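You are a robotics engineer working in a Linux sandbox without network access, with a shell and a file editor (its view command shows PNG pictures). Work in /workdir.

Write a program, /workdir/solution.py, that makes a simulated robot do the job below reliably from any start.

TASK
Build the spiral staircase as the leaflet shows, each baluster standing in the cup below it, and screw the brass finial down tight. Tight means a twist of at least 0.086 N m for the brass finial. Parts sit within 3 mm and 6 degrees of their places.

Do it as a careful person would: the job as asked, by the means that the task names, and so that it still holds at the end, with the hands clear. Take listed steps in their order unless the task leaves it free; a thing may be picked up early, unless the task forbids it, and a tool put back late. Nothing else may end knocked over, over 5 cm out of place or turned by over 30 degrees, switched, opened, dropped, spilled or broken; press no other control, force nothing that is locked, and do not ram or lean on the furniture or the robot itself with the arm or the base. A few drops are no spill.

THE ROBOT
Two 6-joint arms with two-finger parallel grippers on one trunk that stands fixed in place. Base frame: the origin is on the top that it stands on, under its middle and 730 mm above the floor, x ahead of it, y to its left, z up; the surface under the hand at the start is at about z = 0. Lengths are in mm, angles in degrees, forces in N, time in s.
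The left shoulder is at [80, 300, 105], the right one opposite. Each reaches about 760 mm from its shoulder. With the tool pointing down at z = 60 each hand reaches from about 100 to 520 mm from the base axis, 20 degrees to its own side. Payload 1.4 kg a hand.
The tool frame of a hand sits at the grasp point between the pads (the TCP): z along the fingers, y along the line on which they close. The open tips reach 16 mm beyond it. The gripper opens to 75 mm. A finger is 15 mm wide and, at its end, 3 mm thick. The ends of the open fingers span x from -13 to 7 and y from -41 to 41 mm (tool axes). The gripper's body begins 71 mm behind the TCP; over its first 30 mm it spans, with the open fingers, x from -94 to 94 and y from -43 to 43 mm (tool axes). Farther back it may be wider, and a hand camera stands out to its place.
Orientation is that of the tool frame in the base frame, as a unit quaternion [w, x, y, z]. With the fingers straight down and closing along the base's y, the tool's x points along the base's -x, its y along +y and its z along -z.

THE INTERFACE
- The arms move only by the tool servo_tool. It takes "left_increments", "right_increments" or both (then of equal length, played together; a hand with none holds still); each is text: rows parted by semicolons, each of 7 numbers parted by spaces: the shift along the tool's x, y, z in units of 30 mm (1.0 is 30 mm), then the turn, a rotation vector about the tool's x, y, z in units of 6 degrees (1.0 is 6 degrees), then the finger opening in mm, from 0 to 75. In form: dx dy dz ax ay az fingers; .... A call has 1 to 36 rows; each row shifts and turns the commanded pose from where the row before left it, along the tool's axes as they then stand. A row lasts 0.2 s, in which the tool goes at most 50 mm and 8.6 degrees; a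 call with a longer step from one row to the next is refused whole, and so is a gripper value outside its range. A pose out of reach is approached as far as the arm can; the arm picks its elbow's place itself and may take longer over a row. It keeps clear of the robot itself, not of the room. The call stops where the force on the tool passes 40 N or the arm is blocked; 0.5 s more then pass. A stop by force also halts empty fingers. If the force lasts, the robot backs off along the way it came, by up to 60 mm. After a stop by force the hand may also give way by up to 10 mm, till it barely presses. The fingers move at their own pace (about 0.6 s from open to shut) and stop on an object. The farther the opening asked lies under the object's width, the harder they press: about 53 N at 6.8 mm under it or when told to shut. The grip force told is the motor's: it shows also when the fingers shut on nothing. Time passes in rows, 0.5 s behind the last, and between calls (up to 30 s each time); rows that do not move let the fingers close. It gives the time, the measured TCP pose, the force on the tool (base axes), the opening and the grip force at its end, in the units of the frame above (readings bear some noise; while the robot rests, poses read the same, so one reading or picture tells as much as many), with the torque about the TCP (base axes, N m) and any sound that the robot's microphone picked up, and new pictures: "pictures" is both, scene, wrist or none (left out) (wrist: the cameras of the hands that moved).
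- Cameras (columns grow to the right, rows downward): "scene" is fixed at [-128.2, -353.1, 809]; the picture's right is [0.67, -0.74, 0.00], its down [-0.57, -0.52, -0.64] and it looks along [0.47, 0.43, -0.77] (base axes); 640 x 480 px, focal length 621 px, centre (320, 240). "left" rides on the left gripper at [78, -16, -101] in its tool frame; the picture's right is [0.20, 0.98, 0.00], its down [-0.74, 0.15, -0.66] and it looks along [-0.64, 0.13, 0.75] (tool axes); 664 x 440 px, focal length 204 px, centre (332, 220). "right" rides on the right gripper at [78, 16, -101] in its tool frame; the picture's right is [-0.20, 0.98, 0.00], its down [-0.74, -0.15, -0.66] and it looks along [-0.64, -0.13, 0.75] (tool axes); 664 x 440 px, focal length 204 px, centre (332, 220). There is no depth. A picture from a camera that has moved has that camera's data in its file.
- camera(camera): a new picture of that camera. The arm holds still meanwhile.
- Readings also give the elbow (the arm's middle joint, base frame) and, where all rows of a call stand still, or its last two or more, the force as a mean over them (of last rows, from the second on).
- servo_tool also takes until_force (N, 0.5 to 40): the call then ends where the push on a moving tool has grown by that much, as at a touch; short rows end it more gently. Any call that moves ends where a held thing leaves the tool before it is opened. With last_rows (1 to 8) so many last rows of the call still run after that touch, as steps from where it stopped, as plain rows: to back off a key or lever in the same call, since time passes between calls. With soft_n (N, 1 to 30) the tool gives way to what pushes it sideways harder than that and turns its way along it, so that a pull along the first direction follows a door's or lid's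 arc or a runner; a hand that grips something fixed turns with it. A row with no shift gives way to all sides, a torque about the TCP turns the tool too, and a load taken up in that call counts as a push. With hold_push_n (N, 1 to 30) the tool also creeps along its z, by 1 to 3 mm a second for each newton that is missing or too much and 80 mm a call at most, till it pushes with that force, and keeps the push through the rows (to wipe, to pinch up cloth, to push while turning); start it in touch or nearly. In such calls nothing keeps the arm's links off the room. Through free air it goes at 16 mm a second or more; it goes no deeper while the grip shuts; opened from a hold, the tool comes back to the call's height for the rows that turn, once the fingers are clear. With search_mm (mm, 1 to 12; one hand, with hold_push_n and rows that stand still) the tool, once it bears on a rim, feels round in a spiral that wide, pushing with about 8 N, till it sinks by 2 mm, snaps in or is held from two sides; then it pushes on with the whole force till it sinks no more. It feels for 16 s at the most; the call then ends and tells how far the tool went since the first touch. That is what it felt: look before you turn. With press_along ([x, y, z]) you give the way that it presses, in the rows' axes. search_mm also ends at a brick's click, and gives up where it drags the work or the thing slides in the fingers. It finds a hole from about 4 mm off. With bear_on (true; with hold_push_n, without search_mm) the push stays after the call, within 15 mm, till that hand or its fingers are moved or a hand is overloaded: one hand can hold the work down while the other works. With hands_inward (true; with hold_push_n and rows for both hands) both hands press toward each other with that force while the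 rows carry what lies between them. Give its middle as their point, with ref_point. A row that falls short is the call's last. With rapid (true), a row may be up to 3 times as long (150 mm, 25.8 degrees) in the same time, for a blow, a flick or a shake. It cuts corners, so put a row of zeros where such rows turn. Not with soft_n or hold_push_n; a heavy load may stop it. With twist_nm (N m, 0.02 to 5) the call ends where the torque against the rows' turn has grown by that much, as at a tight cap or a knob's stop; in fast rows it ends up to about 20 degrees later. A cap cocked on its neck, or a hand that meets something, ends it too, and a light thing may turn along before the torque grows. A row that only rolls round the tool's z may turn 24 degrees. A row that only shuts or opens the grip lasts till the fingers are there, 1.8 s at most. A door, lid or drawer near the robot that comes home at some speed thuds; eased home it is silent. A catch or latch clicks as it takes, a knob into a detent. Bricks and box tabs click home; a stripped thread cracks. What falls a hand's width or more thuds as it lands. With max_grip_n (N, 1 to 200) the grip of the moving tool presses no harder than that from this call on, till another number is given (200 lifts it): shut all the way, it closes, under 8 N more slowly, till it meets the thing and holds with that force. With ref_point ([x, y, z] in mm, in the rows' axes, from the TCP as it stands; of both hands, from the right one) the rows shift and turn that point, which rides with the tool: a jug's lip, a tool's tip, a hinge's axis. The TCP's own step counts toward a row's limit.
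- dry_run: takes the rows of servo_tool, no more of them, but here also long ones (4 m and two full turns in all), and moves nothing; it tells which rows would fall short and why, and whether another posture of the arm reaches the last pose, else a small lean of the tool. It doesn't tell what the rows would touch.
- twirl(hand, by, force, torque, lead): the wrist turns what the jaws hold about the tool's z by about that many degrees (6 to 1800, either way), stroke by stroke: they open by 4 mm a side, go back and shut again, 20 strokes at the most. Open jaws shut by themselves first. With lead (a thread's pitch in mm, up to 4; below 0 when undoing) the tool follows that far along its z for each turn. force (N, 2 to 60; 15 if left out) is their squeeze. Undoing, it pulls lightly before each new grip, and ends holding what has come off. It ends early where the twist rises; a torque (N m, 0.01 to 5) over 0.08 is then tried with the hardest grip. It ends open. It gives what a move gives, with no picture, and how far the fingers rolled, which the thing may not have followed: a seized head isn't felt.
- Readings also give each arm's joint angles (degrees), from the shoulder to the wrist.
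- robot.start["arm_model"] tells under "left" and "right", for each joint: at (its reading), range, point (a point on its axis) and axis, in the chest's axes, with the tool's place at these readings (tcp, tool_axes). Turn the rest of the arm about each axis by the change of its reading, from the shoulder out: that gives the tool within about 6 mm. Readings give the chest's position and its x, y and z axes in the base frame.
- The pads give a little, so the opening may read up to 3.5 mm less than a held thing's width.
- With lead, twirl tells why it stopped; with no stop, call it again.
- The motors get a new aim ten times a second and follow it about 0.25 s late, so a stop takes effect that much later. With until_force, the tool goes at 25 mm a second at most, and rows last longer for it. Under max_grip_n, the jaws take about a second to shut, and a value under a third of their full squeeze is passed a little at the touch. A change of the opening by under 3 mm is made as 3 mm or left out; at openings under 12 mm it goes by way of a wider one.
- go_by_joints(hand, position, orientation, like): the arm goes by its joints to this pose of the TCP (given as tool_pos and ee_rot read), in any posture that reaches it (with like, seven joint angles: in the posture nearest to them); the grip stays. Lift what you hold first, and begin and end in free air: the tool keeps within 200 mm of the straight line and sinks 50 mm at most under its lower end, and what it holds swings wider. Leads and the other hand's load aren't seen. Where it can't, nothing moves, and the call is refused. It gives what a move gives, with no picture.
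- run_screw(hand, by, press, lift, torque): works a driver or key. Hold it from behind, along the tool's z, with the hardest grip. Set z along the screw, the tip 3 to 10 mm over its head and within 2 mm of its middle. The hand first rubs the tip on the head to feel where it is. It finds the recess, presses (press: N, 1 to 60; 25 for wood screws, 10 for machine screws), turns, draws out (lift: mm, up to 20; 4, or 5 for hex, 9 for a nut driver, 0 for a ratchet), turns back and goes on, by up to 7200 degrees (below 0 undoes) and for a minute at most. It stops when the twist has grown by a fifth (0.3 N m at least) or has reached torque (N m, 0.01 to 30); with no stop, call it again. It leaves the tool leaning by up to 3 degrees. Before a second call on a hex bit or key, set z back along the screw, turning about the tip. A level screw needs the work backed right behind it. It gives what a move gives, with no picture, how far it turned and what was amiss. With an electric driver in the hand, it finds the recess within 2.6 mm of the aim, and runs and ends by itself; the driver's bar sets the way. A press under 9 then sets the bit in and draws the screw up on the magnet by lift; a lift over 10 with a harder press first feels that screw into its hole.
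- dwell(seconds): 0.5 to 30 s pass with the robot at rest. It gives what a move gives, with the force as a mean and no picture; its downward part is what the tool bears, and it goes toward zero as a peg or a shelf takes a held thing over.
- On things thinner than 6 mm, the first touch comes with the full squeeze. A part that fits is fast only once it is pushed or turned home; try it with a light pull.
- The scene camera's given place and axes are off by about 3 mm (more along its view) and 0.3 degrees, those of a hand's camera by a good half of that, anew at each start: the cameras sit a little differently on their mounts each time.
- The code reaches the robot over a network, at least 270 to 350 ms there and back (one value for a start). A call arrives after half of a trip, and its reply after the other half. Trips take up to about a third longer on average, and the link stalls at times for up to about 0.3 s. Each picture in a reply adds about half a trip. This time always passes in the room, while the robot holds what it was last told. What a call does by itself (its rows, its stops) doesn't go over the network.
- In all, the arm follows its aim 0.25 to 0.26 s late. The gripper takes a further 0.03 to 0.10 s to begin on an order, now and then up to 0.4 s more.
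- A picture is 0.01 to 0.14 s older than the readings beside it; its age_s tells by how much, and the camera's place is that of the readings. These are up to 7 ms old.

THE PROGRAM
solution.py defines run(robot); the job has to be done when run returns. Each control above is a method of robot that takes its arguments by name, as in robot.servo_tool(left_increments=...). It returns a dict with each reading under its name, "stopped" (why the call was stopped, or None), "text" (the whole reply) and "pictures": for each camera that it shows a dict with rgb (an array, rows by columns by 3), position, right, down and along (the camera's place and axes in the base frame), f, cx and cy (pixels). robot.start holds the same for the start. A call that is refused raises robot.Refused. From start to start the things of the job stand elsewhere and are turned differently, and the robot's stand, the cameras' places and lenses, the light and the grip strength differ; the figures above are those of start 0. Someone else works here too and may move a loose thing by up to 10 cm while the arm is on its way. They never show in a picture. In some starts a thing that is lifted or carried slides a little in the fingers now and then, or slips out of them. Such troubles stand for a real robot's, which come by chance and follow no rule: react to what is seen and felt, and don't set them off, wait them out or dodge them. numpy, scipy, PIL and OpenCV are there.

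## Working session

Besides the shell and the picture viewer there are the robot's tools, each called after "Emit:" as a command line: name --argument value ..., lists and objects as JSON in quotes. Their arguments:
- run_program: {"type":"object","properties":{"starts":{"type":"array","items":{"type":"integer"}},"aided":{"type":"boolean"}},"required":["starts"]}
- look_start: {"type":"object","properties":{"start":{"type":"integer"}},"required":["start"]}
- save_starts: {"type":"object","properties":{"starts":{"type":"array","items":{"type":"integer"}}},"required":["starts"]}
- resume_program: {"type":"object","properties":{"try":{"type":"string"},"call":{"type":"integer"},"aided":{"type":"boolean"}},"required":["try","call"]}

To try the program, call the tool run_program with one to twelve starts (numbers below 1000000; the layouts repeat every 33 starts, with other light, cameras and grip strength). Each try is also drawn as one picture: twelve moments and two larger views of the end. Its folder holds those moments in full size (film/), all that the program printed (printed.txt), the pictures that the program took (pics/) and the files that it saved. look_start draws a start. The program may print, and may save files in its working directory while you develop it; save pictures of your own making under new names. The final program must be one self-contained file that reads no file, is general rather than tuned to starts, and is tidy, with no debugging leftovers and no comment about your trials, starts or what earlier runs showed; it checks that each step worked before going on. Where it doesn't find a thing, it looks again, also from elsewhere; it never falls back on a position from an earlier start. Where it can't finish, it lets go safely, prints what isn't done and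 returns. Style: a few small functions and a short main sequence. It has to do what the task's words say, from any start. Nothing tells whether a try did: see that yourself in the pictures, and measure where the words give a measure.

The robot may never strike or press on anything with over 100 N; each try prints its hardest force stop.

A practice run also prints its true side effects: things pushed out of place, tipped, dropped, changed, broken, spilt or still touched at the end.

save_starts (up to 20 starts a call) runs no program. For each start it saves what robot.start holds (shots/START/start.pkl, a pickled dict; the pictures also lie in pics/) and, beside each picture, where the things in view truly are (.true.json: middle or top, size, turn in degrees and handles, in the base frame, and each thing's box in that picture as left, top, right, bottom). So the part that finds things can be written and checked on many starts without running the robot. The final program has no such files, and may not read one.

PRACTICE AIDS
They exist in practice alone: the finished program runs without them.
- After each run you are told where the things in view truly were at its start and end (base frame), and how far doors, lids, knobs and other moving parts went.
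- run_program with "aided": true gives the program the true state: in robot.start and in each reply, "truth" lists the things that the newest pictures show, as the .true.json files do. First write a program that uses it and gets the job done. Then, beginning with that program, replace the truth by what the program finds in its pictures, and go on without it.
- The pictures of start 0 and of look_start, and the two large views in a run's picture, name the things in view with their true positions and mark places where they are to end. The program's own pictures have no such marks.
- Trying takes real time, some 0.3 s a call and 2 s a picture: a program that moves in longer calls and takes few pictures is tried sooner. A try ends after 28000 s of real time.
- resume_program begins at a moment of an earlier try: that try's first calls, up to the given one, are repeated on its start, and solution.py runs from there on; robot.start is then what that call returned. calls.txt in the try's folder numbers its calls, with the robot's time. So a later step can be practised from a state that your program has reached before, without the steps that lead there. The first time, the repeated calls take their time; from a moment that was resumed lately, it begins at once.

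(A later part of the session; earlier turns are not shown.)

```bash
cd /workdir && cat src/b_vision.py
```

```text
# ---------------------------------------------------------------- pictures

GREEN, BRASS = 0, 1  # the shade in which each is darker than its surroundings


class View:
    """A picture together with the pose of the camera that took it."""

    def __init__(self, picture, pose=None, hand=()):
        self.rgb, self.hand = np.asarray(picture["rgb"], np.float32), hand
        self.focal, self.centre = picture["f"], np.array([picture["cx"], picture["cy"]]) - 0.5
        self.pose = camera_pose(picture) if pose is None else pose
        red, green, blue = np.moveaxis(self.rgb, -1, 0)
        self.redness = (red - 2 * green + blue) / (red + green + blue + 20)
        self.shades = np.dstack([red, 255 * (blue + 4) / (red + green + 8)])
        self.tints = np.log(self.shades + 8) * np.float32([0.7, 1.3])
        self.tints[..., GREEN] += 1.5 * np.log((red + 8) / (green + 8))

    @cached_property
    def marks(self):
        """How much each pixel stands out as green and as brass, and whether the hand leaves it free."""
        red, green, _ = np.moveaxis(self.rgb, -1, 0)
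        dark, brass, tinged = (cv2.morphologyEx(blur(image, 0.5), cv2.MORPH_BLACKHAT, np.ones((35, 35)))
                               for image in (*np.moveaxis(self.tints, -1, 0), np.log((red + 8) / (green + 8))))
        marks = np.clip(np.dstack([np.minimum(dark / 1.3, tinged / 0.3), brass - 0.4, 1 + 0 * dark]), 0, 1)
        marks = blur(0.5 * (marks + cv2.dilate(marks, np.ones((3, 3)))), 0.8)
        for solids, pose in self.hand:
            for solid in solids:
                corners = np.clip(self.project(place(pose, solid.corners)), -9999, 9999).astype(np.int32)
                cv2.fillConvexPoly(marks, cv2.convexHull(corners), 0)
        return marks

    @property
    def eye(self):
        return self.pose[:3, 3]

    def project(self, points):
        local = (points - self.eye) @ self.pose[:3, :3]
        return local[..., :2] / np.maximum(local[..., 2:], 1e-3) * self.focal + self.centre

    def inside(self, pixels, margin=3):
        return ((pixels > margin) & (pixels < np.array(self.rgb.shape[1::-1]) - 1 - margin)).all(-1)

    def on_level(self, pixels, level):
        """Where the pixels' rays meet the x-y plane of a pose."""
        rays = np.c_[(pixels - self.centre) / self.focal, np.ones(len(pixels))] @ self.pose[:3, :3].T
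        drop = np.minimum(rays @ level[:3, 2], -1e-3)
        return self.eye + rays * ((level[:3, 3] - self.eye) @ level[:3, 2] / drop)[:, None]


def camera_pose(picture):
    u, _, vt = np.linalg.svd(np.array([picture["right"], picture["down"], picture["along"]]).T)
    pose = shift(*picture["position"])
    pose[:3, :3] = u @ vt
    return pose


def sample(image, pixels):
    """Bilinear values of an image at any array of pixels; zero outside."""
    flat = np.clip(pixels.reshape(-1, 2), -9, 9999).astype(np.float32)
    grid = np.resize(flat, (len(flat) // 1000 + 1, 1000, 2))
    values = cv2.remap(image, grid, None, cv2.INTER_LINEAR)
    return values.reshape(-1, *image.shape[2:])[:len(flat)].reshape(pixels.shape[:-1] + image.shape[2:])


def blur(image, sigma):
    return cv2.GaussianBlur(image, (0, 0), sigma)


def align(view, pose, points, pixels, normals, prior, doubt, scale, outline=False):
    """Moves a pose so that its points project onto the lines through the pixels.

    doubt: how far the pose may be from the prior, as (x, y, z, turn x, turn y, turn z)."""
    weights = np.diag(np.append(0.25 / np.asarray(doubt, float), 1.0 if outline else 1e3) ** 2)
    halo = 0.0
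    for _ in range(5):
        world = place(pose, points)
        local = (world - view.eye) @ view.pose[:3, :3]
        miss = ((view.project(world) - pixels) * normals).sum(1) + halo
        slope = np.c_[normals, -(normals * local[:, :2]).sum(1) / local[:, 2]] * (view.focal / local[:, 2:])
        slope = slope @ view.pose[:3, :3].T
        slope = np.c_[slope, np.radians(np.cross(world - pose[:3, 3], slope)), np.ones(len(miss))]
        trust = slope.T / (1 + (miss / scale) ** 2) ** 2
        away = np.r_[pose[:3, 3] - prior[:3, 3], rotation(pose @ inv(prior)), halo]
        step = -np.linalg.solve(trust @ slope + weights, trust @ miss + weights @ away)
        pose = shift(*step[:3]) @ about(pose[:3, 3], turn(*step[3:6])) @ pose
        halo += step[6]
    return pose, miss


# ---------------------------------------------------------------- the tiled base (origin: foot of the pole)

TILE, DECK, POLE = 19.5, 14.0, 204.0


def lattice(half):
    i, j = np.mgrid[-half:half + 1, -half:half + 1].reshape(2, -1)
    return np.c_[i, j, 0 * i] * TILE


def tile_corners(view):
    """Pixels where two red and two white tiles meet."""
    grey = np.ascontiguousarray(view.rgb[..., 1])
    smooth = blur(np.log(grey + 10), 1.2)
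    xx, yy, xy = (cv2.Sobel(smooth, cv2.CV_32F, *order) for order in ((2, 0), (0, 2), (1, 1)))
    saddle = xy ** 2 - xx * yy
    peaks = (saddle == cv2.dilate(saddle, np.ones((5, 5)))) & (saddle > 0.006)
    colourful = cv2.morphologyEx(blur(view.redness, 1), cv2.MORPH_GRADIENT, np.ones((9, 9))) > 0.022
    pixels = np.argwhere(peaks & colourful)[:, ::-1].astype(np.float32)
    pixels = pixels[view.inside(pixels, 5)]
    if not len(pixels):
        return pixels
    pixels = cv2.cornerSubPix(grey, pixels.reshape(-1, 1, 2).copy(), (3, 3), (-1, -1), (3, 30, 0.01)).reshape(-1, 2)
    angles = np.arange(16) * np.pi / 8
    ring = sample(smooth, pixels[:, None] + 3 * np.c_[np.cos(angles), np.sin(angles)])
    symmetric = (ring[:, :8] - ring[:, 8:]).std(1) < 0.6 * ring.std(1)
    return pixels[symmetric & (sample(saddle, pixels) > 0.6 * ring.var(1))]


def match_tiles(view, corners, pose, grid, radii):
    """Fits a pose to the tile corners, spreading from its origin; also tells which grid points agree."""
    prior, agree = pose, np.zeros(len(grid), bool)
    for radius, scale in radii:
        gaps = norm(place(inv(pose), view.on_level(corners, pose))[None] - grid[:, None], axis=2)
        near = (gaps.min(1) < 0.3 * TILE) & (norm(grid, axis=1) < radius * TILE)
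        if near.sum() < 4:
            break
        pose, miss = align(view, pose, grid[near].repeat(2, 0), corners[gaps.argmin(1)[near]].repeat(2, 0),
                           np.tile(np.eye(2), (near.sum(), 1)), prior, [8, 8, 8, 2, 2, 2], scale)
        agree[:] = False
        agree[near] = norm(miss.reshape(-1, 2), axis=1) < 0.5
    return pose, agree


def track_base(view, expected):
    """The base's pose as a view shows it near where it is expected, and how many corners agree."""
    corners = tile_corners(view)
    if len(corners) < 4:
        return expected, 0
    pose, agree = match_tiles(view, corners, expected, lattice(3), [(5, 4), (5, 1.5), (5, 0.6), (5, 0.4)])
    return pose, agree.sum()


def find_base(view):
    """The base's pose, up to a half turn, where a view shows all four of its sides; else None."""
    corners = tile_corners(view)
    ground = view.on_level(corners, shift(z=DECK))
    offsets = ground[None] - ground[:, None]
    neighbours = abs(norm(offsets, axis=2) - TILE) < 3.5
    for seed in sorted(np.flatnonzero(neighbours.sum(1) == 4), key=lambda i: norm(ground[i] - view.eye))[:9:2]:
        yaw = np.degrees(np.angle(np.exp(4j * np.radians(bearing(offsets[seed, neighbours[seed]].T))).sum())) / 4
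        pose, agree = match_tiles(view, corners, shift(*ground[seed]) @ turn(z=yaw), lattice(6),
                                  [(1.5, 4), (2.5, 2), (3.5, 1.5), (5, 1), (9, 1), (9, 0.5)])
        counts = np.lib.stride_tricks.sliding_window_view(agree.reshape(13, 13), (7, 7)).sum((2, 3)).ravel()
        second, best = np.argsort(counts)[-2:]
        if counts[best] >= max(22, counts[second] + 1):
            pose = pose @ shift(*lattice(3)[best])
            even, odd = (sample(view.rgb[..., 1], view.project(place(pose, lattice(3)[::2] + [5, side, 0])))
                         for side in (5, -5))
            return track_base(view, pose @ turn(z=90 * (np.median(even - odd) < 0)))[0]
    return None


# ---------------------------------------------------------------- solids and their outlines

class Solid:
    """The convex hull of some points. Without a colour it only hides what lies behind it."""

    def __init__(self, points, colour=None):
        hull = ConvexHull(np.vstack([np.reshape(group, (-1, 3)) for group in points]))
        self.colour, self.facets, self.corners = colour, hull.equations, hull.points[hull.vertices]
        self.planes = np.unique(hull.equations.round(5), axis=0)
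        self.pairs = np.c_[np.arange(len(hull.simplices)).repeat(3), hull.neighbors.ravel()]
        self.edges = hull.points[hull.simplices[:, [[1, 2], [0, 2], [0, 1]]].reshape(-1, 2)]

    def outline(self, eye):
        """Points along the silhouette seen from eye, and their outward normals."""
        facing = self.facets @ np.append(eye, 1) > 0
        starts, ends = np.moveaxis(self.edges[facing[self.pairs[:, 0]] & ~facing[self.pairs[:, 1]]], 1, 0)
        normals = unit(np.cross(ends - starts, starts - eye))
        normals *= np.sign(((starts - self.corners.mean(0)) * normals).sum(1))[:, None]
        lengths = norm(np.cross(ends - starts, unit(starts - eye)), axis=1)
        total = np.cumsum(lengths)
        marks = np.arange(1.0, total[-1], 2.5) if len(total) else total
        edge = np.searchsorted(total, marks)
        return ends[edge] + (starts - ends)[edge] * ((total[edge] - marks) / lengths[edge])[:, None], normals[edge]

    def hides(self, eye, points, margin=0.7):
        """Which points lie behind the solid or, if it is dark green, in front of it too."""
        rate = (points - eye) @ self.planes[:, :3].T
        time = (margin - self.planes @ np.append(eye, 1)) / np.where(abs(rate) < 1e-9, 1e-9, rate)
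        enter, leave = np.where(rate < 0, time, 0).max(1), np.where(rate >= 0, time, 9).min(1)
        return (enter < leave) & ((enter < 1) | (self.colour == GREEN))


def ring(radius, z, centre=(0, 0, 0)):
    count = 24 if radius > 4 else 12
    return np.array([polar(radius * (1 + 3.3 / count ** 2), 360 * i / count, z) for i in range(count)]) + centre


def post(centre, radius, bottom, top, colour=GREEN):
    return Solid([ring(radius, bottom, centre), ring(radius, top, centre)], colour)


def bar(start, end, radius):
    way = np.subtract(end, start)
    frame = shift(*start) @ turn(z=bearing(way)) @ turn(y=np.degrees(np.arccos(unit(way)[2])))
    return Solid(place(frame, [ring(radius, 0), ring(radius, norm(way))]), GREEN)


def ball(centre, radius, colour):
    heights = np.sin(np.radians(np.arange(-80, 81, 20)))
    return Solid([ring(radius * np.sqrt(1 - h * h), radius * h, centre) for h in heights], colour)


def box(xs, ys, zs, colour=None, pose=np.eye(4)):
    return Solid(place(pose, [(x, y, z) for x in xs for y in ys for z in zs]), colour)


def outline(eye, solids, pose, others=()):
    """The visible silhouette of a part in its own frame: points, normals and colours."""
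    local, rows = place(inv(pose), eye), []
    for index, solid in enumerate(solids):
        if solid.colour is not None:
            points, normals = solid.outline(local)
            rows.append(np.c_[points, normals, np.full((len(points), 2), (solid.colour, index))])
    rows = np.vstack(rows)
    for index, solid in enumerate(solids):
        rows = rows[~solid.hides(local, rows[:, :3]) | (rows[:, 7] == index)]
    for other_solids, other_pose in others:
        for solid in other_solids:
            rows = rows[~solid.hides(place(inv(other_pose), eye), place(inv(other_pose) @ pose, rows[:, :3]), 1.5)]
    return rows[:, :3], rows[:, 3:6], rows[:, 6].astype(int)


def image_normals(view, pose, points, normals):
    """Where outline points show in the picture, and the outward direction there."""
    world, normals = place(pose, points), normals @ pose[:3, :3].T
    return view.project(world), unit(normals @ view.pose[:3, :2])


def edge_support(view, pixels, outward, colours):
    """How well the picture turns from the part's colour to another across each outline point."""
    inner, outer = (sample(view.tints, pixels + side * outward) for side in (-1.1, 1.1))
    rise = np.where(colours == GREEN, outer[..., 0] - inner[..., 0], outer[..., 1] - inner[..., 1])
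    return np.clip(rise / 0.4, -0.5, 1) * view.inside(pixels)


def slide(view, pose, points, normals, colours, reach):
    """Shifts a pose across the line of sight, by up to reach mm, to where its outline fits best."""
    middle = place(pose, points.mean(0))
    sight = middle - view.eye
    across = unit(np.cross(sight, view.pose[:3, 1]))
    steps = np.arange(-1, 1.001, 1 / np.ceil(reach * view.focal / (sight @ view.pose[:3, 2]) / 1.2)) * reach
    moves = np.stack(np.meshgrid(steps, steps), -1).reshape(-1, 2) @ [across, unit(np.cross(sight, across))]
    outward = image_normals(view, pose, points, normals)[1]
    support = edge_support(view, view.project(place(pose, points) + moves[:, None]), outward, colours).mean(1)
    return shift(*moves[np.argmax(support - 0.04 * (norm(moves, axis=1) / reach) ** 2)]) @ pose


def find_edges(view, pixels, outward, colours, reach):
    """For each outline point, the nearest step from dark to bright along its normal."""
    steps = np.arange(-reach - 0.75, reach + 0.76, 0.25)
    line = pixels[:, None] + outward[:, None] * steps[:, None]
    tangent = outward[:, None, ::-1] * [1, -1]
    profile = sum(sample(view.shades, line + tangent * aside) for aside in (-0.7, 0, 0.7)) / 3
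    profile = profile[np.arange(len(pixels)), :, colours]
    rise = profile[:, 6:] - profile[:, :-6]
    contrast, steps = rise / (profile[:, 6:] + profile[:, :-6] + 12), steps[3:-3]
    peak = np.argmax(np.minimum(contrast, 0.15 + 0.4 * contrast) * np.exp(-0.5 * (steps / reach) ** 2), 1)
    weight = np.where(abs(steps - steps[peak][:, None]) < 1.1, np.maximum(rise, 0) ** 3, 0)
    found = pixels + outward * (weight @ steps / (weight.sum(1) + 1e-6))[:, None]
    return found, (contrast[np.arange(len(pixels)), peak] > 0.08) & view.inside(pixels, reach + 1)


def trace(view, solids, pose, doubt, reach=0, others=()):
    """Fits a part's outline in one view: its pose, the share of the outline found, and the edges found."""
    prior, others = pose, [*others, *view.hand]
    for stage, search in enumerate((3, 2.5, 2, 1.5, 1.5, 1.2)):
        if stage % 2 == 0:
            points, normals, colours = outline(view.eye, solids, pose, others)
            if view.inside(view.project(place(pose, points))).sum() < 8:
                return prior, 0.0, None
        if stage == 0 and reach:
            pose = slide(view, pose, points, normals, colours, reach)
        pixels, outward = image_normals(view, pose, points, normals)
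        found, used = find_edges(view, pixels, outward, colours, search)
        edges = points[used], found[used], outward[used]
        pose, miss = align(view, pose, *edges, prior, doubt, 0.6 * search, True)
    share = (abs(miss) < 0.5).sum() / max(view.inside(pixels).sum(), 0.6 * len(points))
    return pose, share, [column[abs(miss) < 1] for column in edges]


def fuse(sightings, poses, doubts, camera_doubt=(2.5, 2.5, 2.5, 0.3, 0.3, 0.3)):
    """Poses that agree best with (view, number of the pose, edges) sightings. The first view sets the frame."""
    views = list(dict.fromkeys(view for view, _, _ in sightings))
    spread = np.r_[np.ravel(doubts), np.tile(camera_doubt, len(views) - 1), np.full(len(sightings), 0.3)]

    def moved(pose, by):
        return shift(*by[:3]) @ about(pose[:3, 3], turn(*by[3:])) @ pose

    def misses(x):
        steps, halos = np.split(x * spread, [-len(sightings)])
        steps = steps.reshape(-1, 6)
        errors = [np.eye(4), *(moved(view.pose, by) @ inv(view.pose) for view, by in zip(views[1:], steps[len(poses):]))]
        found = [((view.project(place(errors[views.index(view)] @ moved(poses[i], steps[i]), points)) - pixels)
                  * normals).sum(1) + halo for (view, i, (points, pixels, normals)), halo in zip(sightings, halos)]
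        return np.r_[np.arcsinh(np.concatenate(found) / 0.4) * 0.6, x]

    steps = least_squares(misses, 0 * spread, method="lm", max_nfev=12 * len(spread)).x * spread
    return [moved(pose, steps[6 * i:6 * i + 6]) for i, pose in enumerate(poses)]
```

```bash
cd /workdir && cat src/b_zparts.py src/c_arm.py
```

```text
# ---------------------------------------------------------------- the parts (origin: bottom of the bore) and the hand

REACH, RISE = 61.0, 17.0  # from the pole to a baluster; from one tread to the next
KNOB, RAIL_END = (REACH, 0, 70.6), (55.8, -24.7, 57.1)
LANDING_POSTS = (0, 26.8, 53.6, 80.6)


def plate(last):
    angles = np.linspace(-4, last, 6)
    return Solid([(polar(68, a, z), polar(2, a, z)) for a in angles for z in (13, RISE)])


def baluster(angle, bottom):
    foot = polar(REACH, angle, 0)
    return [post(foot, 1.73, bottom, 72), ball(foot + [0, 0, 73.4], 2.4, GREEN)]


def string(start, end, radius, spacing=7):
    """Beads (x, y, z, radius) along a line."""
    count = round(norm(np.subtract(end, start)) / spacing) + 1
    return np.c_[np.linspace(start, end, count), np.full(count, radius)]


def plate_beads(last):
    return [(*polar(r, a, 15), 6) for r in (30, 47, 62) for a in np.linspace(8, last - 5, round(r * last / 700))]


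class Kind:
    """A sort of part: solids for fitting its outline, beads for finding it and for keeping clear of it."""

    def __init__(self, name, solids, beads, more_beads=(), ups=((1, 0, 0),)):
        self.name, self.solids, self.colour = name, solids, solids[0].colour
        self.skeleton, self.beads = np.vstack(beads), np.vstack([*beads, *more_beads])
        self.corners = np.vstack([solid.corners for solid in solids])
        self.rests = [self.resting(np.array(up, float)) for up in [(0, 0, 1), *ups]]

    def resting(self, up):
        """The pose in which it lies on the table with a direction up and its first bead over the origin."""
        pose = turn(*unit(np.cross(up, (0, 0, 1))) * np.degrees(np.arccos(unit(up)[2])))
        return shift(*-place(pose, self.beads[0])[:2], -place(pose, self.corners)[:, 2].min()) @ pose


STEP = [post((0, 0, 0), 8.85, 0, RISE), box((8, 54.9), (-1.5, 1.5), (1.3, 13), GREEN),
        bar(KNOB, RAIL_END, 1.46), *baluster(0, 1.5)]
STEP_BEADS = [(0, 0, 8.5, 10.5), string((18, 0, 6), (48, 0, 6), 5, 10),
              string((REACH, 0, 24), (REACH, 0, 73), 2.5), string(KNOB, RAIL_END, 2)[1:]]
RAILS = [(polar(REACH, a, 70.2), polar(REACH, b, 70.2)) for a, b in zip(LANDING_POSTS, LANDING_POSTS[1:])]

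TREAD = Kind("tread", [*STEP, plate(34.5), post(polar(REACH, 30, 0), 4.55, RISE, 20.3)],
             STEP_BEADS, plate_beads(34.5), [(-6, -30, 95), (40, -75, -52), (-12, 92, 38), (59, 38, -71)])
LANDING = Kind("landing", [*STEP, plate(86), *(bar(*ends, 1.46) for ends in RAILS),
                           *(solid for angle in LANDING_POSTS[1:] for solid in baluster(angle, RISE))],
               [*STEP_BEADS, *(string(*ends, 2)[1:-1] for ends in RAILS),
                *(string(polar(REACH, a, 24), polar(REACH, a, 73), 2.5) for a in LANDING_POSTS[1:])],
               plate_beads(86), [(-5, -19, 98), (59, 46, -67), (98, -20, -7), (-12, 92, 38), (-84, -53, -8)])
SLEEVE = Kind("sleeve", [post((0, 0, 0), 6.5, 0, 56)], [string((0, 0, 6), (0, 0, 51), 7)])
NEWEL = Kind("newel post", [post((0, 0, 0), 3.7, 0, 62), post((0, 0, 0), 4.5, 62, 68, BRASS)],
             [string((0, 0, 16), (0, 0, 58), 4.5)], [(0, 0, 4, 4.5), (0, 0, 65, 5)])
FINIAL = Kind("finial", [post((0, 0, 0), 8.3, 0, 17, BRASS), ball((0, 0, 26.6), 7.4, BRASS)],
              [string((0, 0, 5), (0, 0, 27), 9)])
BOARD = Kind("base", [box((-78, 78), (-78, 78), (-DECK, 0))],
             [string((0, 0, 0), (0, 0, POLE - 3), 4), *(string((x, -66, -12), (x, 66, -12), 15, 22) for x in range(-66, 67, 22))])


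class Part:
    def __init__(self, kind, pose):
        self.kind, self.pose = kind, pose

    def beads(self):
        return place(self.pose, self.kind.beads)


@lru_cache(maxsize=None)
def hand_solids(opening):
    """The fingers and the gripper's body, in the tool's frame."""
    sections = [(16, -6, 0, 3), (-12, -24, 0, 8), (-45, -50, 3, 22), (-71, -72, 3, 25)]
    fingers = [Solid([(x, side * (opening / 2 + y), z) for z, back, inner, outer in sections
                      for x in (back, 7) for y in (inner, outer)]) for side in (1, -1)]
    half = max(45, opening / 2 + 26)
    body = Solid([(x, y, z) for x, front in ((-96, -58), (9, -69)) for y in (-half, half) for z in (front, -97)])
    return [*fingers, body, post((-44, 0, 0), 32, -135, -95, None)]


# ---------------------------------------------------------------- arms

FRICTION = np.array([0.45, 0.75, 1.0, 1.1, 0.7, 0.7])  # degrees by which each joint trails its command
SHAKE = FRICTION * [1, 1, -1, 1, 1, 1]


class Arm:
    """One arm. Poses are true ones: `bias` corrects the joint readings, `stand` the place of its foot."""

    def __init__(self, robot, name):
        self.robot, self.name, self.side = robot, name, 1 if name == "left" else -1
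        self.root = np.array([60, 300 * self.side, 0])
        self.reply, self.opening, self.load = robot.start, 75.0, None
        self.bias, self.stand = np.zeros(6), np.eye(4)
        self.aim = self.reading()
        self.given_mount = inv(self.pose()) @ camera_pose(robot.start["pictures"][name])
        self.mount = self.given_mount

    def reading(self):
        return np.delete(self.reply[self.name + "_joint angles"], 2)

    def width(self):
        return self.reply[self.name + "_opening"]

    def frames(self, joints):
        return [self.stand @ frame for frame in links(self.side, joints + self.bias)]

    def pose(self):
        return self.frames(self.reading())[-1]

    def goal(self):
        return self.frames(self.aim)[-1]

    def solve(self, poses):
        return inverse(self.side, inv(self.stand) @ poses) - self.bias

    def anchor(self):
        """Ties the robot's commanded pose to the aim kept here."""
        pose = forward(self.side, self.aim)
        self.reply = self.robot.go_by_joints(hand=self.name, position=pose[:3, 3].tolist(),
                                             orientation=quaternion_of(pose))

    def follow(self, path, **options):
        """Moves through joint positions, one to a row; False if the robot stopped on the way."""
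        for first in range(0, len(path), 36):
            part = np.clip(path[first:first + 36], LOWEST + 0.5, HIGHEST - 0.5)
            poses = forward(self.side, [self.aim, *part])
            rows = [[*step[:3, 3] / 30, *rotation(step) / 6, self.opening] for step in inv(poses[:-1]) @ poses[1:]]
            text = ";".join(" ".join(f"{value:.6f}" for value in row) for row in rows)
            self.reply = self.robot.servo_tool(**{self.name + "_increments": text}, **options)
            self.aim = part[-1]
            if self.reply["stopped"] or any("reach" in key for key in self.reply):
                self.aim = self.reading()
                return False
        return True

    def swing(self, start, end, step=35.0):
        """The rows of a straight way in joint space."""
        for count in range(1, 200):
            path = np.linspace(start, end, count + 1)
            poses = forward(self.side, path)
            if all(norm(move[:3, 3]) <= step and norm(rotation(move)) <= 7 for move in inv(poses[:-1]) @ poses[1:]):
                break
        return list(path[1:])

    def line(self, pose, step=10.0, angle=4.0):
        """The rows of a straight way in space."""
        path = self.solve(between(self.goal(), pose, step, angle))
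        if slack(path).min() < 0:
            raise Trouble(f"the {self.name} arm cannot reach a pose")
        return list(path)

    def settle(self, path=(), strength=1.5):
        """Follows the path, then frees the joints from their friction with a fading shake."""
        end = path[-1] if len(path) else self.aim
        sizes = np.repeat(np.linspace(strength, 0.6, 6) * (-1) ** np.arange(6), 2)
        return self.follow([*path, *(end + size * SHAKE for size in sizes), end])

    def tremble(self, path, strength=1.2):
        """Follows the path with a light shake, which keeps the joints from sticking."""
        return self.settle([q + strength * (-1) ** (i // 2) * SHAKE for i, q in enumerate(path)] + [path[-1]], strength)

    def grip(self, opening, force=200):
        self.opening = opening
        self.follow([self.aim], max_grip_n=force)
        return self.width()

    def look(self):
        picture = self.robot.camera(camera=self.name)["pictures"][self.name]
        return View(picture, self.pose() @ self.mount, [(hand_solids(round(self.width())), self.pose())])


def calibrate(arm, sightings, base):
    """Corrects an arm's model so that its (joints, base in camera) sightings agree with the base's pose."""
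    joints, seen = (np.array(column) for column in zip(*sightings))
    doubt = np.repeat([2.5, 2.5, 1.5, 0.2, 1, 10, 0.7], [3, 3, 3, 3, 0, 3, 2])

    def misses(x):
        arm.bias, arm.mount = x[:6].copy(), arm.given_mount @ shift(*x[6:9]) @ turn(*x[9:12])
        arm.stand = shift(*x[12:15]) @ about(arm.root, turn(*x[15:]))
        return np.r_[np.ravel(arm.solve(base @ inv(arm.mount @ seen)) - joints) / 0.15, x / doubt]

    return misses(least_squares(misses, np.zeros(17), loss="soft_l1").x)[:joints.size].reshape(-1, 6) * 0.15
```

```bash
cd /workdir && cat src/d_room.py src/e_find.py src/z_dev.py exp15.py mk.sh
```

```text
# ---------------------------------------------------------------- keeping clear of things

LINK_BEADS = [[(-20, 0, -75, 48), (0, 0, 0, 52)],
              [(0, 0, -205, 42), (0, 0, -150, 36), (0, 0, -100, 36), (0, 0, -55, 48), (0, 0, 0, 58)],
              [(-205, 0, -15, 50), (-155, 0, 0, 36), (-105, 0, 0, 36), (-55, 0, 0, 42), (0, 0, 0, 60)],
              [(-44, 0, -125, 42), (-44, 0, -170, 42), (-105, 0, -168, 48)]]
HAND_BEADS = [(-44, 0, -85, 66), (-22, 0, -45, 60), (0, 0, 0, 44)]


def arm_beads(arm, joints):
    """Beads round an arm's links and its camera (the last four), and the tool's pose."""
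    frames = arm.frames(joints)
    camera = [(x, -18 * arm.side, -116, radius) for x, radius in ((10, 12), (35, 12), (60, 12), (90, 24))]
    groups = [place(frame, beads) for frame, beads in zip(frames, LINK_BEADS)]
    return np.concatenate([*groups, place(frames[-1], camera)], -2), frames[-1]


def bead_gaps(beads, others):
    """For each set of beads, the narrowest gap to the other beads."""
    squares = ((beads[..., :3] ** 2).sum(-1)[..., None] + (others[..., None, :, :3] ** 2).sum(-1)
               - 2 * beads[..., :3] @ np.swapaxes(others[..., :3], -1, -2))
    return (np.sqrt(abs(squares)) - beads[..., 3:] - others[..., None, :, 3]).min((-1, -2))


def plane_gaps(beads, planes):
    """For each set of beads, the narrowest gap to the convex body that the planes bound."""
    planes = np.asarray(planes, float)
    return ((beads[..., :3] @ planes[:, :3].T + planes[:, 3]).max(-1) - beads[..., 3]).min(-1)


class Room:
    """Everything that an arm has to keep clear of."""

    def __init__(self, robot):
        self.robot, self.parts, self.walls = robot, [], []
        self.left, self.right = self.arms = Arm(robot, "left"), Arm(robot, "right")
        mast = robot.start["pictures"]["scene"]["position"]
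        self.mast = np.vstack([string((0, 0, 15), (0, 0, 60), 50, 45), string((0, 0, 60), mast, 30, 40)])

    def clearance(self, arm, joints, opening=None, load=None, ignore=(), floor=-6):
        """The narrowest gap for each joint position. load: a part with its pose in the tool's frame."""
        joints = np.atleast_2d(joints)
        gaps = np.where(slack(joints) < 2, -99.0, 99.0)
        valid = gaps > 0
        beads, pose = arm_beads(arm, joints[valid])
        solids = hand_solids(round(arm.opening if opening is None else opening))
        corners = place(pose, np.pad(np.vstack([solid.corners for solid in solids]), ((0, 0), (0, 1))))
        other = self.right if arm is self.left else self.left
        others, other_pose = arm_beads(other, other.aim)
        things = np.vstack([self.mast, np.vstack([others, place(other_pose, HAND_BEADS)]) + [0, 0, 0, 15],
                            *(part.beads() for part in self.parts if part not in ignore)])
        moving = beads[:, 2:] if load is None else np.hstack([beads[:, 2:], place(pose, load.beads())])
        near = np.concatenate([np.broadcast_to(things, (len(pose), *things.shape)), beads[:, :6]], 1)
        near = np.concatenate([(near[..., :3] - pose[:, None, :3, 3]) @ pose[:, :3, :3], near[..., 3:]], -1)
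        outermost = np.hstack([moving, corners])
        found = [bead_gaps(moving, things), bead_gaps(moving[:, 13:], beads[:, :6]),
                 *(plane_gaps(near, solid.planes) for solid in solids),
                 *(plane_gaps(outermost, wall) for wall in self.walls),
                 plane_gaps(outermost, [(0, 0, 1, -floor)]), plane_gaps(beads[:, 2:], [(0, 0, 1, -12)])]
        gaps[valid] = np.min(found, 0)
        return gaps

    def route(self, arm, goal):
        """Joint positions by which straight moves lead to the goal clear of everything, or None."""
        def stopovers(joints):
            azimuth = -arm.side * joints[0]
            poses = [tool(arm.root + polar(radius, azimuth + aside, z), azimuth + aside, lean) for aside in (0, -25, 25)
                     for radius in (170, 240, 330) for z, lean in ((160, 10), (240, 30), (320, 45), (250, 70))]
            points = arm.solve(poses)
            return [joints, *points[self.clearance(arm, points, load=arm.load, floor=20) > 15]]

        @lru_cache(maxsize=None)
        def free(i, j):
            way = np.linspace(points[i], points[j], int(abs(points[i] - points[j]).max() / 2.5) + 2)
            gaps = self.clearance(arm, way, load=arm.load, floor=15)
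            share = np.linspace(0, 1, len(way))
            return (gaps >= np.minimum(14, np.minimum(gaps[0] - 1 + 8 * share, gaps[-1] - 1 + 8 * share[::-1]))).all()

        first = stopovers(arm.aim)
        points = np.array([*first, *stopovers(goal)[::-1]])
        last, apart = len(points) - 1, norm(points[:, None] - points, axis=2)
        ways = [(0, i, j, last) for i in range(len(first)) for j in range(len(first), last + 1)]
        for way in sorted(ways, key=lambda way: apart[way[:-1], way[1:]].sum()):
            legs = [(i, j) for i, j in zip(way, way[1:]) if i != j]
            if all(free(*leg) for leg in sorted(legs, key=lambda leg: not {0, last} & set(leg))):
                return [points[j] for _, j in legs]
        return None

    def travel(self, arm, goal):
        """Takes the arm to a joint position and lets it come to rest there."""
        route = self.route(arm, goal)
        if route is None:
            raise Trouble(f"the {arm.name} arm finds no free way")
        arm.settle([row for start, end in zip([arm.aim, *route], route) for row in (*arm.swing(start, end), end)])


# ---------------------------------------------------------------- finding the loose parts

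def presence(views, points, colour):
    """How well the views agree that there is something of a colour at each point."""
    total = 0
    for view in views:
        weight = np.minimum(300 / norm(points - view.eye, axis=-1, keepdims=True), 1.2) ** 2
        total = total + weight * sample(view.marks, view.project(points))
    return total[..., colour] / (total[..., 2] + 0.2)


def spots(views, middle, extent, colour, count):
    """The places just over the table where a colour shows most."""
    steps = np.arange(-extent, extent, 3.0)
    grid = np.stack(np.meshgrid(middle[0] + steps, middle[1] + steps, [12.0]), -1)[:, :, 0]
    found = blur(presence(views, grid, colour), 1)
    peaks = (found == cv2.dilate(found, np.ones((9, 9)))) & (found > 0.15)
    return grid[peaks][np.argsort(-found[peaks])[:count]]


def match(views, kind, spot, rests):
    """The pose near a spot in which a part's skeleton lies best on its colour, and how well."""
    poses = np.array([shift(*spot[:2], 2) @ turn(z=yaw) @ rest for rest in rests for yaw in range(0, 360, 8)])
    dice = np.random.default_rng(0)
    for size in (1, 1, 0.7, 0.5, 0.3, 0):
        scores = presence(views, place(poses, kind.skeleton[:, :3]), kind.colour).mean(1)
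        best = poses[np.argsort(-scores)[:4]]
        poses = np.array([*best, *(shift(*dice.normal(0, [2, 2, 1.5]) * size) @ pose
                                   @ about(kind.skeleton[0, :3], turn(*dice.normal(0, 3.5 * size, 3)))
                                   for pose in best for _ in range(40 * (size > 0)))])
    return best[0], scores.max()


def verify(views, kind, pose):
    """Refines a pose by the outline in the nearest views; also tells what share of the outline they show."""
    middle = place(pose, kind.skeleton[:, :3])
    clear = [sample(view.marks, view.project(middle))[:, 2].mean() ** 3 / norm(view.eye - middle[0]) for view in views]
    fits = [(view, *trace(view, kind.solids, pose, [3, 3, 3, 3, 3, 3], 6)) for view in np.take(views, np.argsort(clear)[:-6:-1])]
    fits = [fit for fit in sorted(fits, key=lambda fit: -fit[2])[:3] if fit[2] > 0.2]
    if not fits:
        return pose, 0.0
    return fuse([(view, 0, edges) for view, _, _, edges in fits], [pose], [[4, 4, 4, 5, 5, 5]])[0], np.mean([fit[2] for fit in fits])


import pickle,time,traceback
np.set_printoptions(precision=2,suppress=True,linewidth=170)
LOG=[]
class Rec:
    "records every call"
    def __init__(s,r): s.r=r; s.start=r.start; s.Refused=r.Refused; s.n=0; s.last=r.start
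    def __getattr__(s,k):
        def f(**kw):
            out=getattr(s.r,k)(**kw); s.n+=1; s.last=out
            if 'truth' in out and out['truth']: s.truth=out['truth']
            if out.get('stopped') or any('reach' in x for x in out): print('  !!',s.n,k,out.get('stopped'),[x for x in out if 'reach' in x])
            return out
        return f
def keep(tag,view,**more):
    LOG.append(dict(tag=tag,pic=dict(rgb=view.rgb.astype('uint8'),f=view.focal,cx=view.centre[0]+.5,cy=view.centre[1]+.5),pose=view.pose.copy(),**more))
    if view.hand: LOG[-1].update(hand=view.hand[0][1],op=2*abs(view.hand[0][0][0].corners[:,1]).min())
def things(tr,name): return [t for t in (tr['things'] if isinstance(tr,dict) else tr) if name in t['name']]
def run(robot):
    t0=time.time()
    try: test(Rec(robot))
    except Exception: traceback.print_exc()
    print('real s',round(time.time()-t0)); pickle.dump(LOG,open('log.pkl','wb'))
def rise(arm):
    arm.anchor(); p=arm.pose()[:3,3]; out=bearing(p-arm.root)
    arm.follow(arm.line(tool([*p[:2],140],bearing(-arm.pose()[:3,0]),5))); arm.follow(arm.line(tool([*p[:2],270],out,38),25)); arm.follow(arm.line(tool(arm.root+polar(200,out,270),out,38),25))
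def shot(arm,tag):
    v=arm.look(); keep(tag,v,arm=arm.name,q=arm.reading(),aim=arm.aim.copy(),mount=arm.mount,seen=find_base(v)); return v
def board_views(room,arm,base,count):
    out=bearing(base[:3,3]-arm.root); rng=np.random.default_rng(0); P=[]
    for i in range(600):
        H=tool([0,0,0],out+rng.uniform(-70,70),rng.uniform(0,50)); ray=turn(x=rng.uniform(-25,25))@turn(y=-rng.uniform(8,22))
        P.append(shift(*base[:3,3]-place(H,arm.mount[:3,3]+ray[:3,2]*rng.uniform(170,400 if arm.side>0 else 460)))@H)
    Q=arm.solve(P); Q=Q[(room.clearance(arm,Q,floor=70)>20)&(slack(Q)>4)]; got=[arm.aim]
    for i in range(min(count,len(Q))): got.append(Q[np.argmax(norm(Q[:,None]-np.array(got),axis=2).min(1))])
    return sorted(got[1:],key=lambda q:q[0])
def test(robot):
    room=Room(robot); L,R=room.arms; T=robot.start['truth']
    t=things(T,'base')[0]; base=shift(*t['centre'][:2],DECK)@turn(z=t['yaw']); room.parts=[Part(BOARD,base)]
    y0=round((t['centre'][1]-120)/100)*100+120; s=things(T,'sleeve'); x0,y0=s[0]['centre'][:2] if s else (242,y0)
    room.walls=[[(0,-1,0,y0+345)],[(-1,0,.2,x0+283),(0,-1,0,y0-150),(0,0,1,-275)],[(0,1,0,-(y0-330)),(0,0,1,-160),(-1,0,0,170)],[(-1,0,0,x0+283),(0,1,0,-(y0-330))]]
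    rise(L); rise(R)
    for arm,azs,z,lean in ((L,(-70,-35,0,35,70),165,3),(R,(-10,25,60),220,22)):
        for az in azs:
            q=arm.solve(tool(arm.root+polar(170,az,z),az,lean))
            if room.clearance(arm,q)[0]>10: room.travel(arm,q); shot(arm,'sweep')
        if arm is R: keep('scene',View(robot.camera(camera='scene')['pictures']['scene']))
        for q in board_views(room,arm,base,12 if arm is L else 5):
            try: room.travel(arm,q); shot(arm,'cal')
            except Trouble as e: print(e)
        room.travel(arm,arm.solve(tool(arm.root+polar(190,0,250),0,35)))
    print(len(LOG),sum(e.get('seen') is not None for e in LOG))
#!/bin/sh
cd /workdir; cat src/[a-z]_*.py "$@" > solution.py
```

View /workdir/start0/pics/000_scene.png

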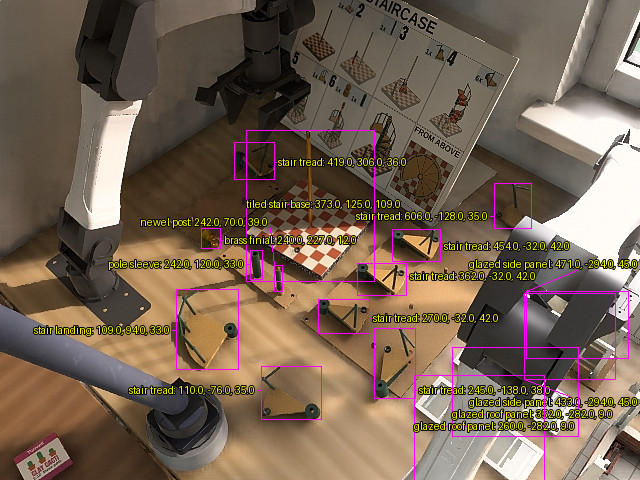

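```bash
cd /workdir && cat dev.py tmp/prep.py tmp/det.py tmp/dry.py; ls runs | tail -30; cat runs/024_start3/printed.txt | head -20; cat shots/0/pics/*scene*.true.json | head -c 2500
```

```text
import sys,glob,pickle,json,time
from PIL import Image
for _f in sorted(glob.glob('/workdir/src/[a-y]_*.py')): exec(compile(open(_f).read(),_f,'exec'))
np.set_printoptions(precision=2,suppress=True,linewidth=180)
def truth(s): 
    return json.load(open(f'/workdir/shots/{s}/pics/000_scene.true.json'))['things']
def tile(view,marks,S=400,box=None,label='',pad=1.25,gamma=.7):
    "marks: list of (world points or pixels, colour)"
    U=[(view.project(m) if m.shape[-1]==3 else m,c) for m,c in marks]
    if box is None:
        u=U[0][0]; lo,hi=np.clip(u.min(0),0,None),np.minimum(u.max(0),view.rgb.shape[1::-1]); w=max((hi-lo).max(),10)*pad+6; o=(lo+hi)/2-w/2
    else: o=np.array(box[:2],float); w=box[2]
    z=S/w
    im=cv2.warpAffine(view.rgb,np.array([[z,0,-o[0]*z],[0,z,-o[1]*z]]),(S,S),flags=cv2.INTER_CUBIC)/255.
    im=np.ascontiguousarray((np.clip(im/max(np.percentile(im,99),.1),0,1)**gamma*255).astype('uint8'))
    for u,c in U:
        if c is not None:
            for p in np.clip((u-o)*z,-99,9999): cv2.circle(im,(int(round(p[0])),int(round(p[1]))),1,c,-1)
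    if view.focal<300: im=np.ascontiguousarray(im[::-1,::-1])
    cv2.putText(im,str(label),(4,14),0,.5,(0,0,255),1); return im
def sheet(tiles,cols=4,name='/workdir/tmp/a.png'):
    tiles=list(tiles); cols=min(cols,len(tiles))
    while len(tiles)%cols: tiles.append(tiles[0]*0)
    Image.fromarray(np.vstack([np.hstack(tiles[i:i+cols]) for i in range(0,len(tiles),cols)])).save(name)
def contour(view,shape,pose,others=()): return place(pose,outline(view.eye,shape,pose,[*others,*view.hand])[0])
RED=(255,0,0); CYAN=(0,255,255); YEL=(255,255,0)
def logs(run):
    L=pickle.load(open(glob.glob('/workdir/runs/%s*'%run)[0]+'/log.pkl','rb'))
    for e in L:
        if 'pic' in e: e['view']=View(e['pic'],e['pose'],[(hand_solids(e['op']),e['hand'])] if 'hand' in e else ())
    return L
def ortho(view,x0=-100,x1=750,y0=-400,y1=850,res=1.,z=0):
    X,Y=np.meshgrid(np.arange(x1,x0,-res),np.arange(y1,y0,-res),indexing='ij'); P=np.dstack([X,Y,0*X+z]); u=view.project(P)
    im=sample(view.rgb,u); im[((P-view.eye)@view.pose[:3,2]<10)]=0; im=np.ascontiguousarray(im.astype('uint8'))
    for x in range(int(np.ceil(x0/100))*100,x1,100): cv2.line(im,(0,int((x1-x)/res)),(9999,int((x1-x)/res)),(0,255,255),1); cv2.putText(im,str(x),(2,int((x1-x)/res)-2),0,.4,(255,0,0),1)
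    for y in range(int(np.ceil(y0/100))*100,y1,100): cv2.line(im,(int((y1-y)/res),0),(int((y1-y)/res),9999),(0,255,255),1); cv2.putText(im,str(y),(int((y1-y)/res)+2,12),0,.4,(255,0,0),1)
    return im
def views(s):
    E,tb=pickle.load(open('/workdir/tmp/views_%d.pkl'%s,'rb'))
    for e in E: e['view']=View(e['pic'],e['pose'],[(hand_solids(round(e['op'])),e['hand'])] if 'hand' in e else ())
    return E,tb
# calibrated views of run 024 in the true frame -> tmp/views_S.pkl
exec(open('dev.py').read())
for s in (0,1,6,7,12,17,20,25,26,28,31):
    E=pickle.load(open('runs/024_start%d/log.pkl'%s,'rb'))
    t=[t for t in truth(s) if 'base' in t['name']][0]; tb=shift(*t['centre'][:2],DECK)@turn(z=t['yaw']); use=E
    if s==20: tb=shift(350,127,DECK)@turn(z=-95); use=E[3:]
    if s==25: tb=shift(407,299,DECK)@turn(z=179)
    if s==1: use=E[:9]
    for n,side in (('left',1),('right',-1)):
        a=Arm.__new__(Arm); a.side=side; a.root=np.array([60,300*side,0]); a.bias=np.zeros(6); a.stand=np.eye(4); a.mount=a.given_mount=[e for e in E if e.get('arm')==n][0]['mount']
        S=[(e['q'],inv(e['pose'])@e['seen']@turn(z=180*(e['seen'][:3,0]@tb[:3,0]<0))) for e in use if e.get('arm')==n and e['seen'] is not None]
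        if S: r=calibrate(a,S,tb); print(s,n,len(S),r.std(0))
        for e in E:
            if e.get('arm')==n: e['hand']=a.frames(e['q'])[-1]; e['pose']=e['hand']@a.mount
    pickle.dump((E,tb),open('tmp/views_%d.pkl'%s,'wb'))
exec(open('dev.py').read())
CEN={'stair tread':(TREAD,(29.5,6.4,36.5)),'stair landing':(LANDING,(29.5,21,36.5)),'pole sleeve':(SLEEVE,(0,0,28)),'newel post':(NEWEL,(0,0,34)),'brass finial':(FINIAL,(0,0,17))}
for s in map(int,sys.argv[1:]):
    E,tb=views(s); V=[e['view'] for e in E if e['tag']!='scene']; T=[t for t in truth(s) if t['name'] in CEN]; t0=time.time(); print('start',s,len(T)); hit=set()
    for colour,kinds,n in ((GREEN,(LANDING,TREAD,SLEEVE,NEWEL),26),(BRASS,(FINIAL,),6)):
      for sp in spots(V,(330,tb[1,3]),420,colour,n):
        row=''
        for k in kinds:
            P,sc=match(V,k,sp,k.rests[:2] if k in(TREAD,LANDING,FINIAL) else k.rests[:1]); 
            if sc<.25: continue
            P,sh=verify(V,k,P); m=''
            for i,t in enumerate(T):
                d=place(P,CEN[t['name']][1])-t['centre']
                if CEN[t['name']][0] is k and norm(d)<12: m='* %s %.0f'%(d.round(),wrap(bearing(P[:3,0])-t['yaw'])); hit.add(i)
            row+=' | %s %.2f %.2f%s'%(k.name[:2],sc,sh,m)
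        if row: print(sp[:2].round(),'%.2f'%presence(V,sp[None],colour)[0],row)
    print('missed',[(t['name'],t['centre']) for i,t in enumerate(T) if i not in hit],round(time.time()-t0))
# offline reach check: perfect arm, start pictures returned for every look
import sys,pickle,json; sys.path.insert(0,'.')
G={}; exec(compile(open('solution.py').read(),'solution.py','exec'),G); np=G['np']
class R:
    Refused=Exception
    def __init__(s):
        s.start=pickle.load(open('shots/%s/start.pkl'%sys.argv[1],'rb')); s.start['truth']=json.load(open('shots/%s/pics/000_scene.true.json'%sys.argv[1])); s.start['stopped']=None
    def __getattr__(s,k): return lambda **kw: s.start
A=G['Arm']; r0=A.reading
A.reading=lambda s:s.aim if hasattr(s,'aim') else r0(s)
f0=A.follow
def follow(s,path,**k):
    m=G['slack'](np.array(path)).min()
    if m<1: print('SLACK',m,np.array(path)[-1])
    P=G['forward'](s.side,[s.aim,*path])
    for d in np.linalg.inv(P[:-1])@P[1:]: assert np.linalg.norm(d[:3,3])<50 and np.linalg.norm(G['rotation'](d))<8.6,'row too long'
    return f0(s,path,**k)
A.follow=follow
G['find_base']=lambda v:None; G['track_base']=lambda v,B:(B,0); G['fit_part']=lambda v,s,p,*a,**k:(p,1.); G['calibrate']=lambda a,s,b:(b,0)
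G['print']=lambda *a,**k:None
G['test'](G['Rec'](R())); print('ok')
008_start22
009_start22
010_start22
011_start0
012_start0
013_start0
014_start26
015_start26
016_start26
017_start26
018_start26
019_start26
020_start26
021_start26
022_start26
023_start26
024_start0
024_start1
024_start12
024_start17
024_start20
024_start25
024_start26
024_start28
024_start3
024_start31
024_start6
024_start7
025_start26
025_start3
Traceback (most recent call last):
  File "solution.py", line 714, in run
    try: test(Rec(robot))
         ~~~~^^^^^^^^^^^^
  File "solution.py", line 739, in test
    if room.clearance(arm,q)[0]>10: room.travel(arm,q); shot(arm,'sweep')
                                    ~~~~~~~~~~~^^^^^^^
  File "solution.py", line 691, in travel
    raise Trouble(f"the {arm.name} arm finds no free way")
<run_path>.Trouble: the left arm finds no free way
real s 8
{"time_s": 0.0, "things": [{"name": "tiled stair base", "centre": [373.0, 125.0, 109.0], "size": [156.0, 156.0, 218.0], "yaw": -83.0, "tilt": 0, "foot_top_z": [0.0, 218.0], "box": [246, 130, 374, 281]}, {"name": "stair tread", "centre": [270.0, -32.0, 42.0], "size": [77.0, 65.0, 73.0], "yaw": -90.0, "tilt": 0, "foot_top_z": [5.0, 78.0], "box": [318, 299, 369, 333]}, {"name": "stair tread", "centre": [245.0, -138.0, 38.0], "size": [77.0, 65.0, 73.0], "yaw": -1.0, "tilt": 18, "foot_top_z": [-8.0, 85.0], "box": [374, 328, 415, 398]}, {"name": "stair tread", "centre": [362.0, -32.0, 42.0], "size": [77.0, 65.0, 73.0], "yaw": -90.0, "tilt": 0, "foot_top_z": [5.0, 78.0], "box": [357, 263, 406, 295]}, {"name": "stair tread", "centre": [110.0, -76.0, 35.0], "size": [77.0, 65.0, 73.0], "yaw": 100.0, "tilt": 17, "foot_top_z": [-11.0, 80.0], "box": [261, 366, 321, 419]}, {"name": "stair tread", "centre": [454.0, -32.0, 42.0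], "size": [77.0, 65.0, 73.0], "yaw": -90.0, "tilt": 0, "foot_top_z": [5.0, 78.0], "box": [392, 229, 440, 261]}, {"name": "stair tread", "centre": [606.0, -128.0, 35.0], "size": [77.0, 65.0, 73.0], "yaw": 47.0, "tilt": 17, "foot_top_z": [-11.0, 80.0], "box": [494, 183, 531, 228]}, {"name": "stair tread", "centre": [419.0, 306.0, 36.0], "size": [77.0, 65.0, 73.0], "yaw": -98.0, "tilt": 23, "foot_top_z": [-11.0, 83.0], "box": [234, 142, 274, 179]}, {"name": "stair landing", "centre": [109.0, 94.0, 33.0], "size": [77.0, 94.0, 73.0], "yaw": 107.0, "tilt": 11, "foot_top_z": [-12.0, 78.0], "box": [176, 289, 238, 369]}, {"name": "pole sleeve", "centre": [242.0, 120.0, 33.0], "size": [13.0, 13.0, 56.0], "yaw": -90.0, "tilt": 0, "foot_top_z": [5.0, 61.0], "box": [250, 250, 262, 279]}, {"name": "newel post", "centre": [242.0, 70.0, 39.0], "size": [9.0, 9.0, 68.0], "yaw": -90.0, "tilt": 0, "foot_top_z": [5.0, 73.0], "box": [274, 265, 282, 291]}, {"name": "brass finial", "centre": [240.0, 227.0, 12.0], "size": [18.0, 18.0, 34.0], "yaw": -90.0, "tilt": 115, "foot_top_z": [-4.0, 27.0], "box": [201, 228, 220, 248]}, {"name": "glazed side panel", "centre": [433.0, -294.0, 45.0], "size": [140.0, 4.0, 80.0], "yaw": -90.0, "tilt": 0, "foot_top_z": [5.0, 85.0], "box": [524, 293, 615, 379]}, {"name": "glazed side panel", "centre": [471.0, -294.0, 45.0], "size": [140.0, 4.0, 80.0], "yaw": -90.0, "tilt": 0, "foot_top_z": [5.0, 85.0], "box": [526, 291, 628, 358]}, {"name": "glazed roof panel", "centre": [352.0, -282.0, 9.0], "size": [164.0, 62.0, 17.0], "yaw": -90.0, "tilt
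```

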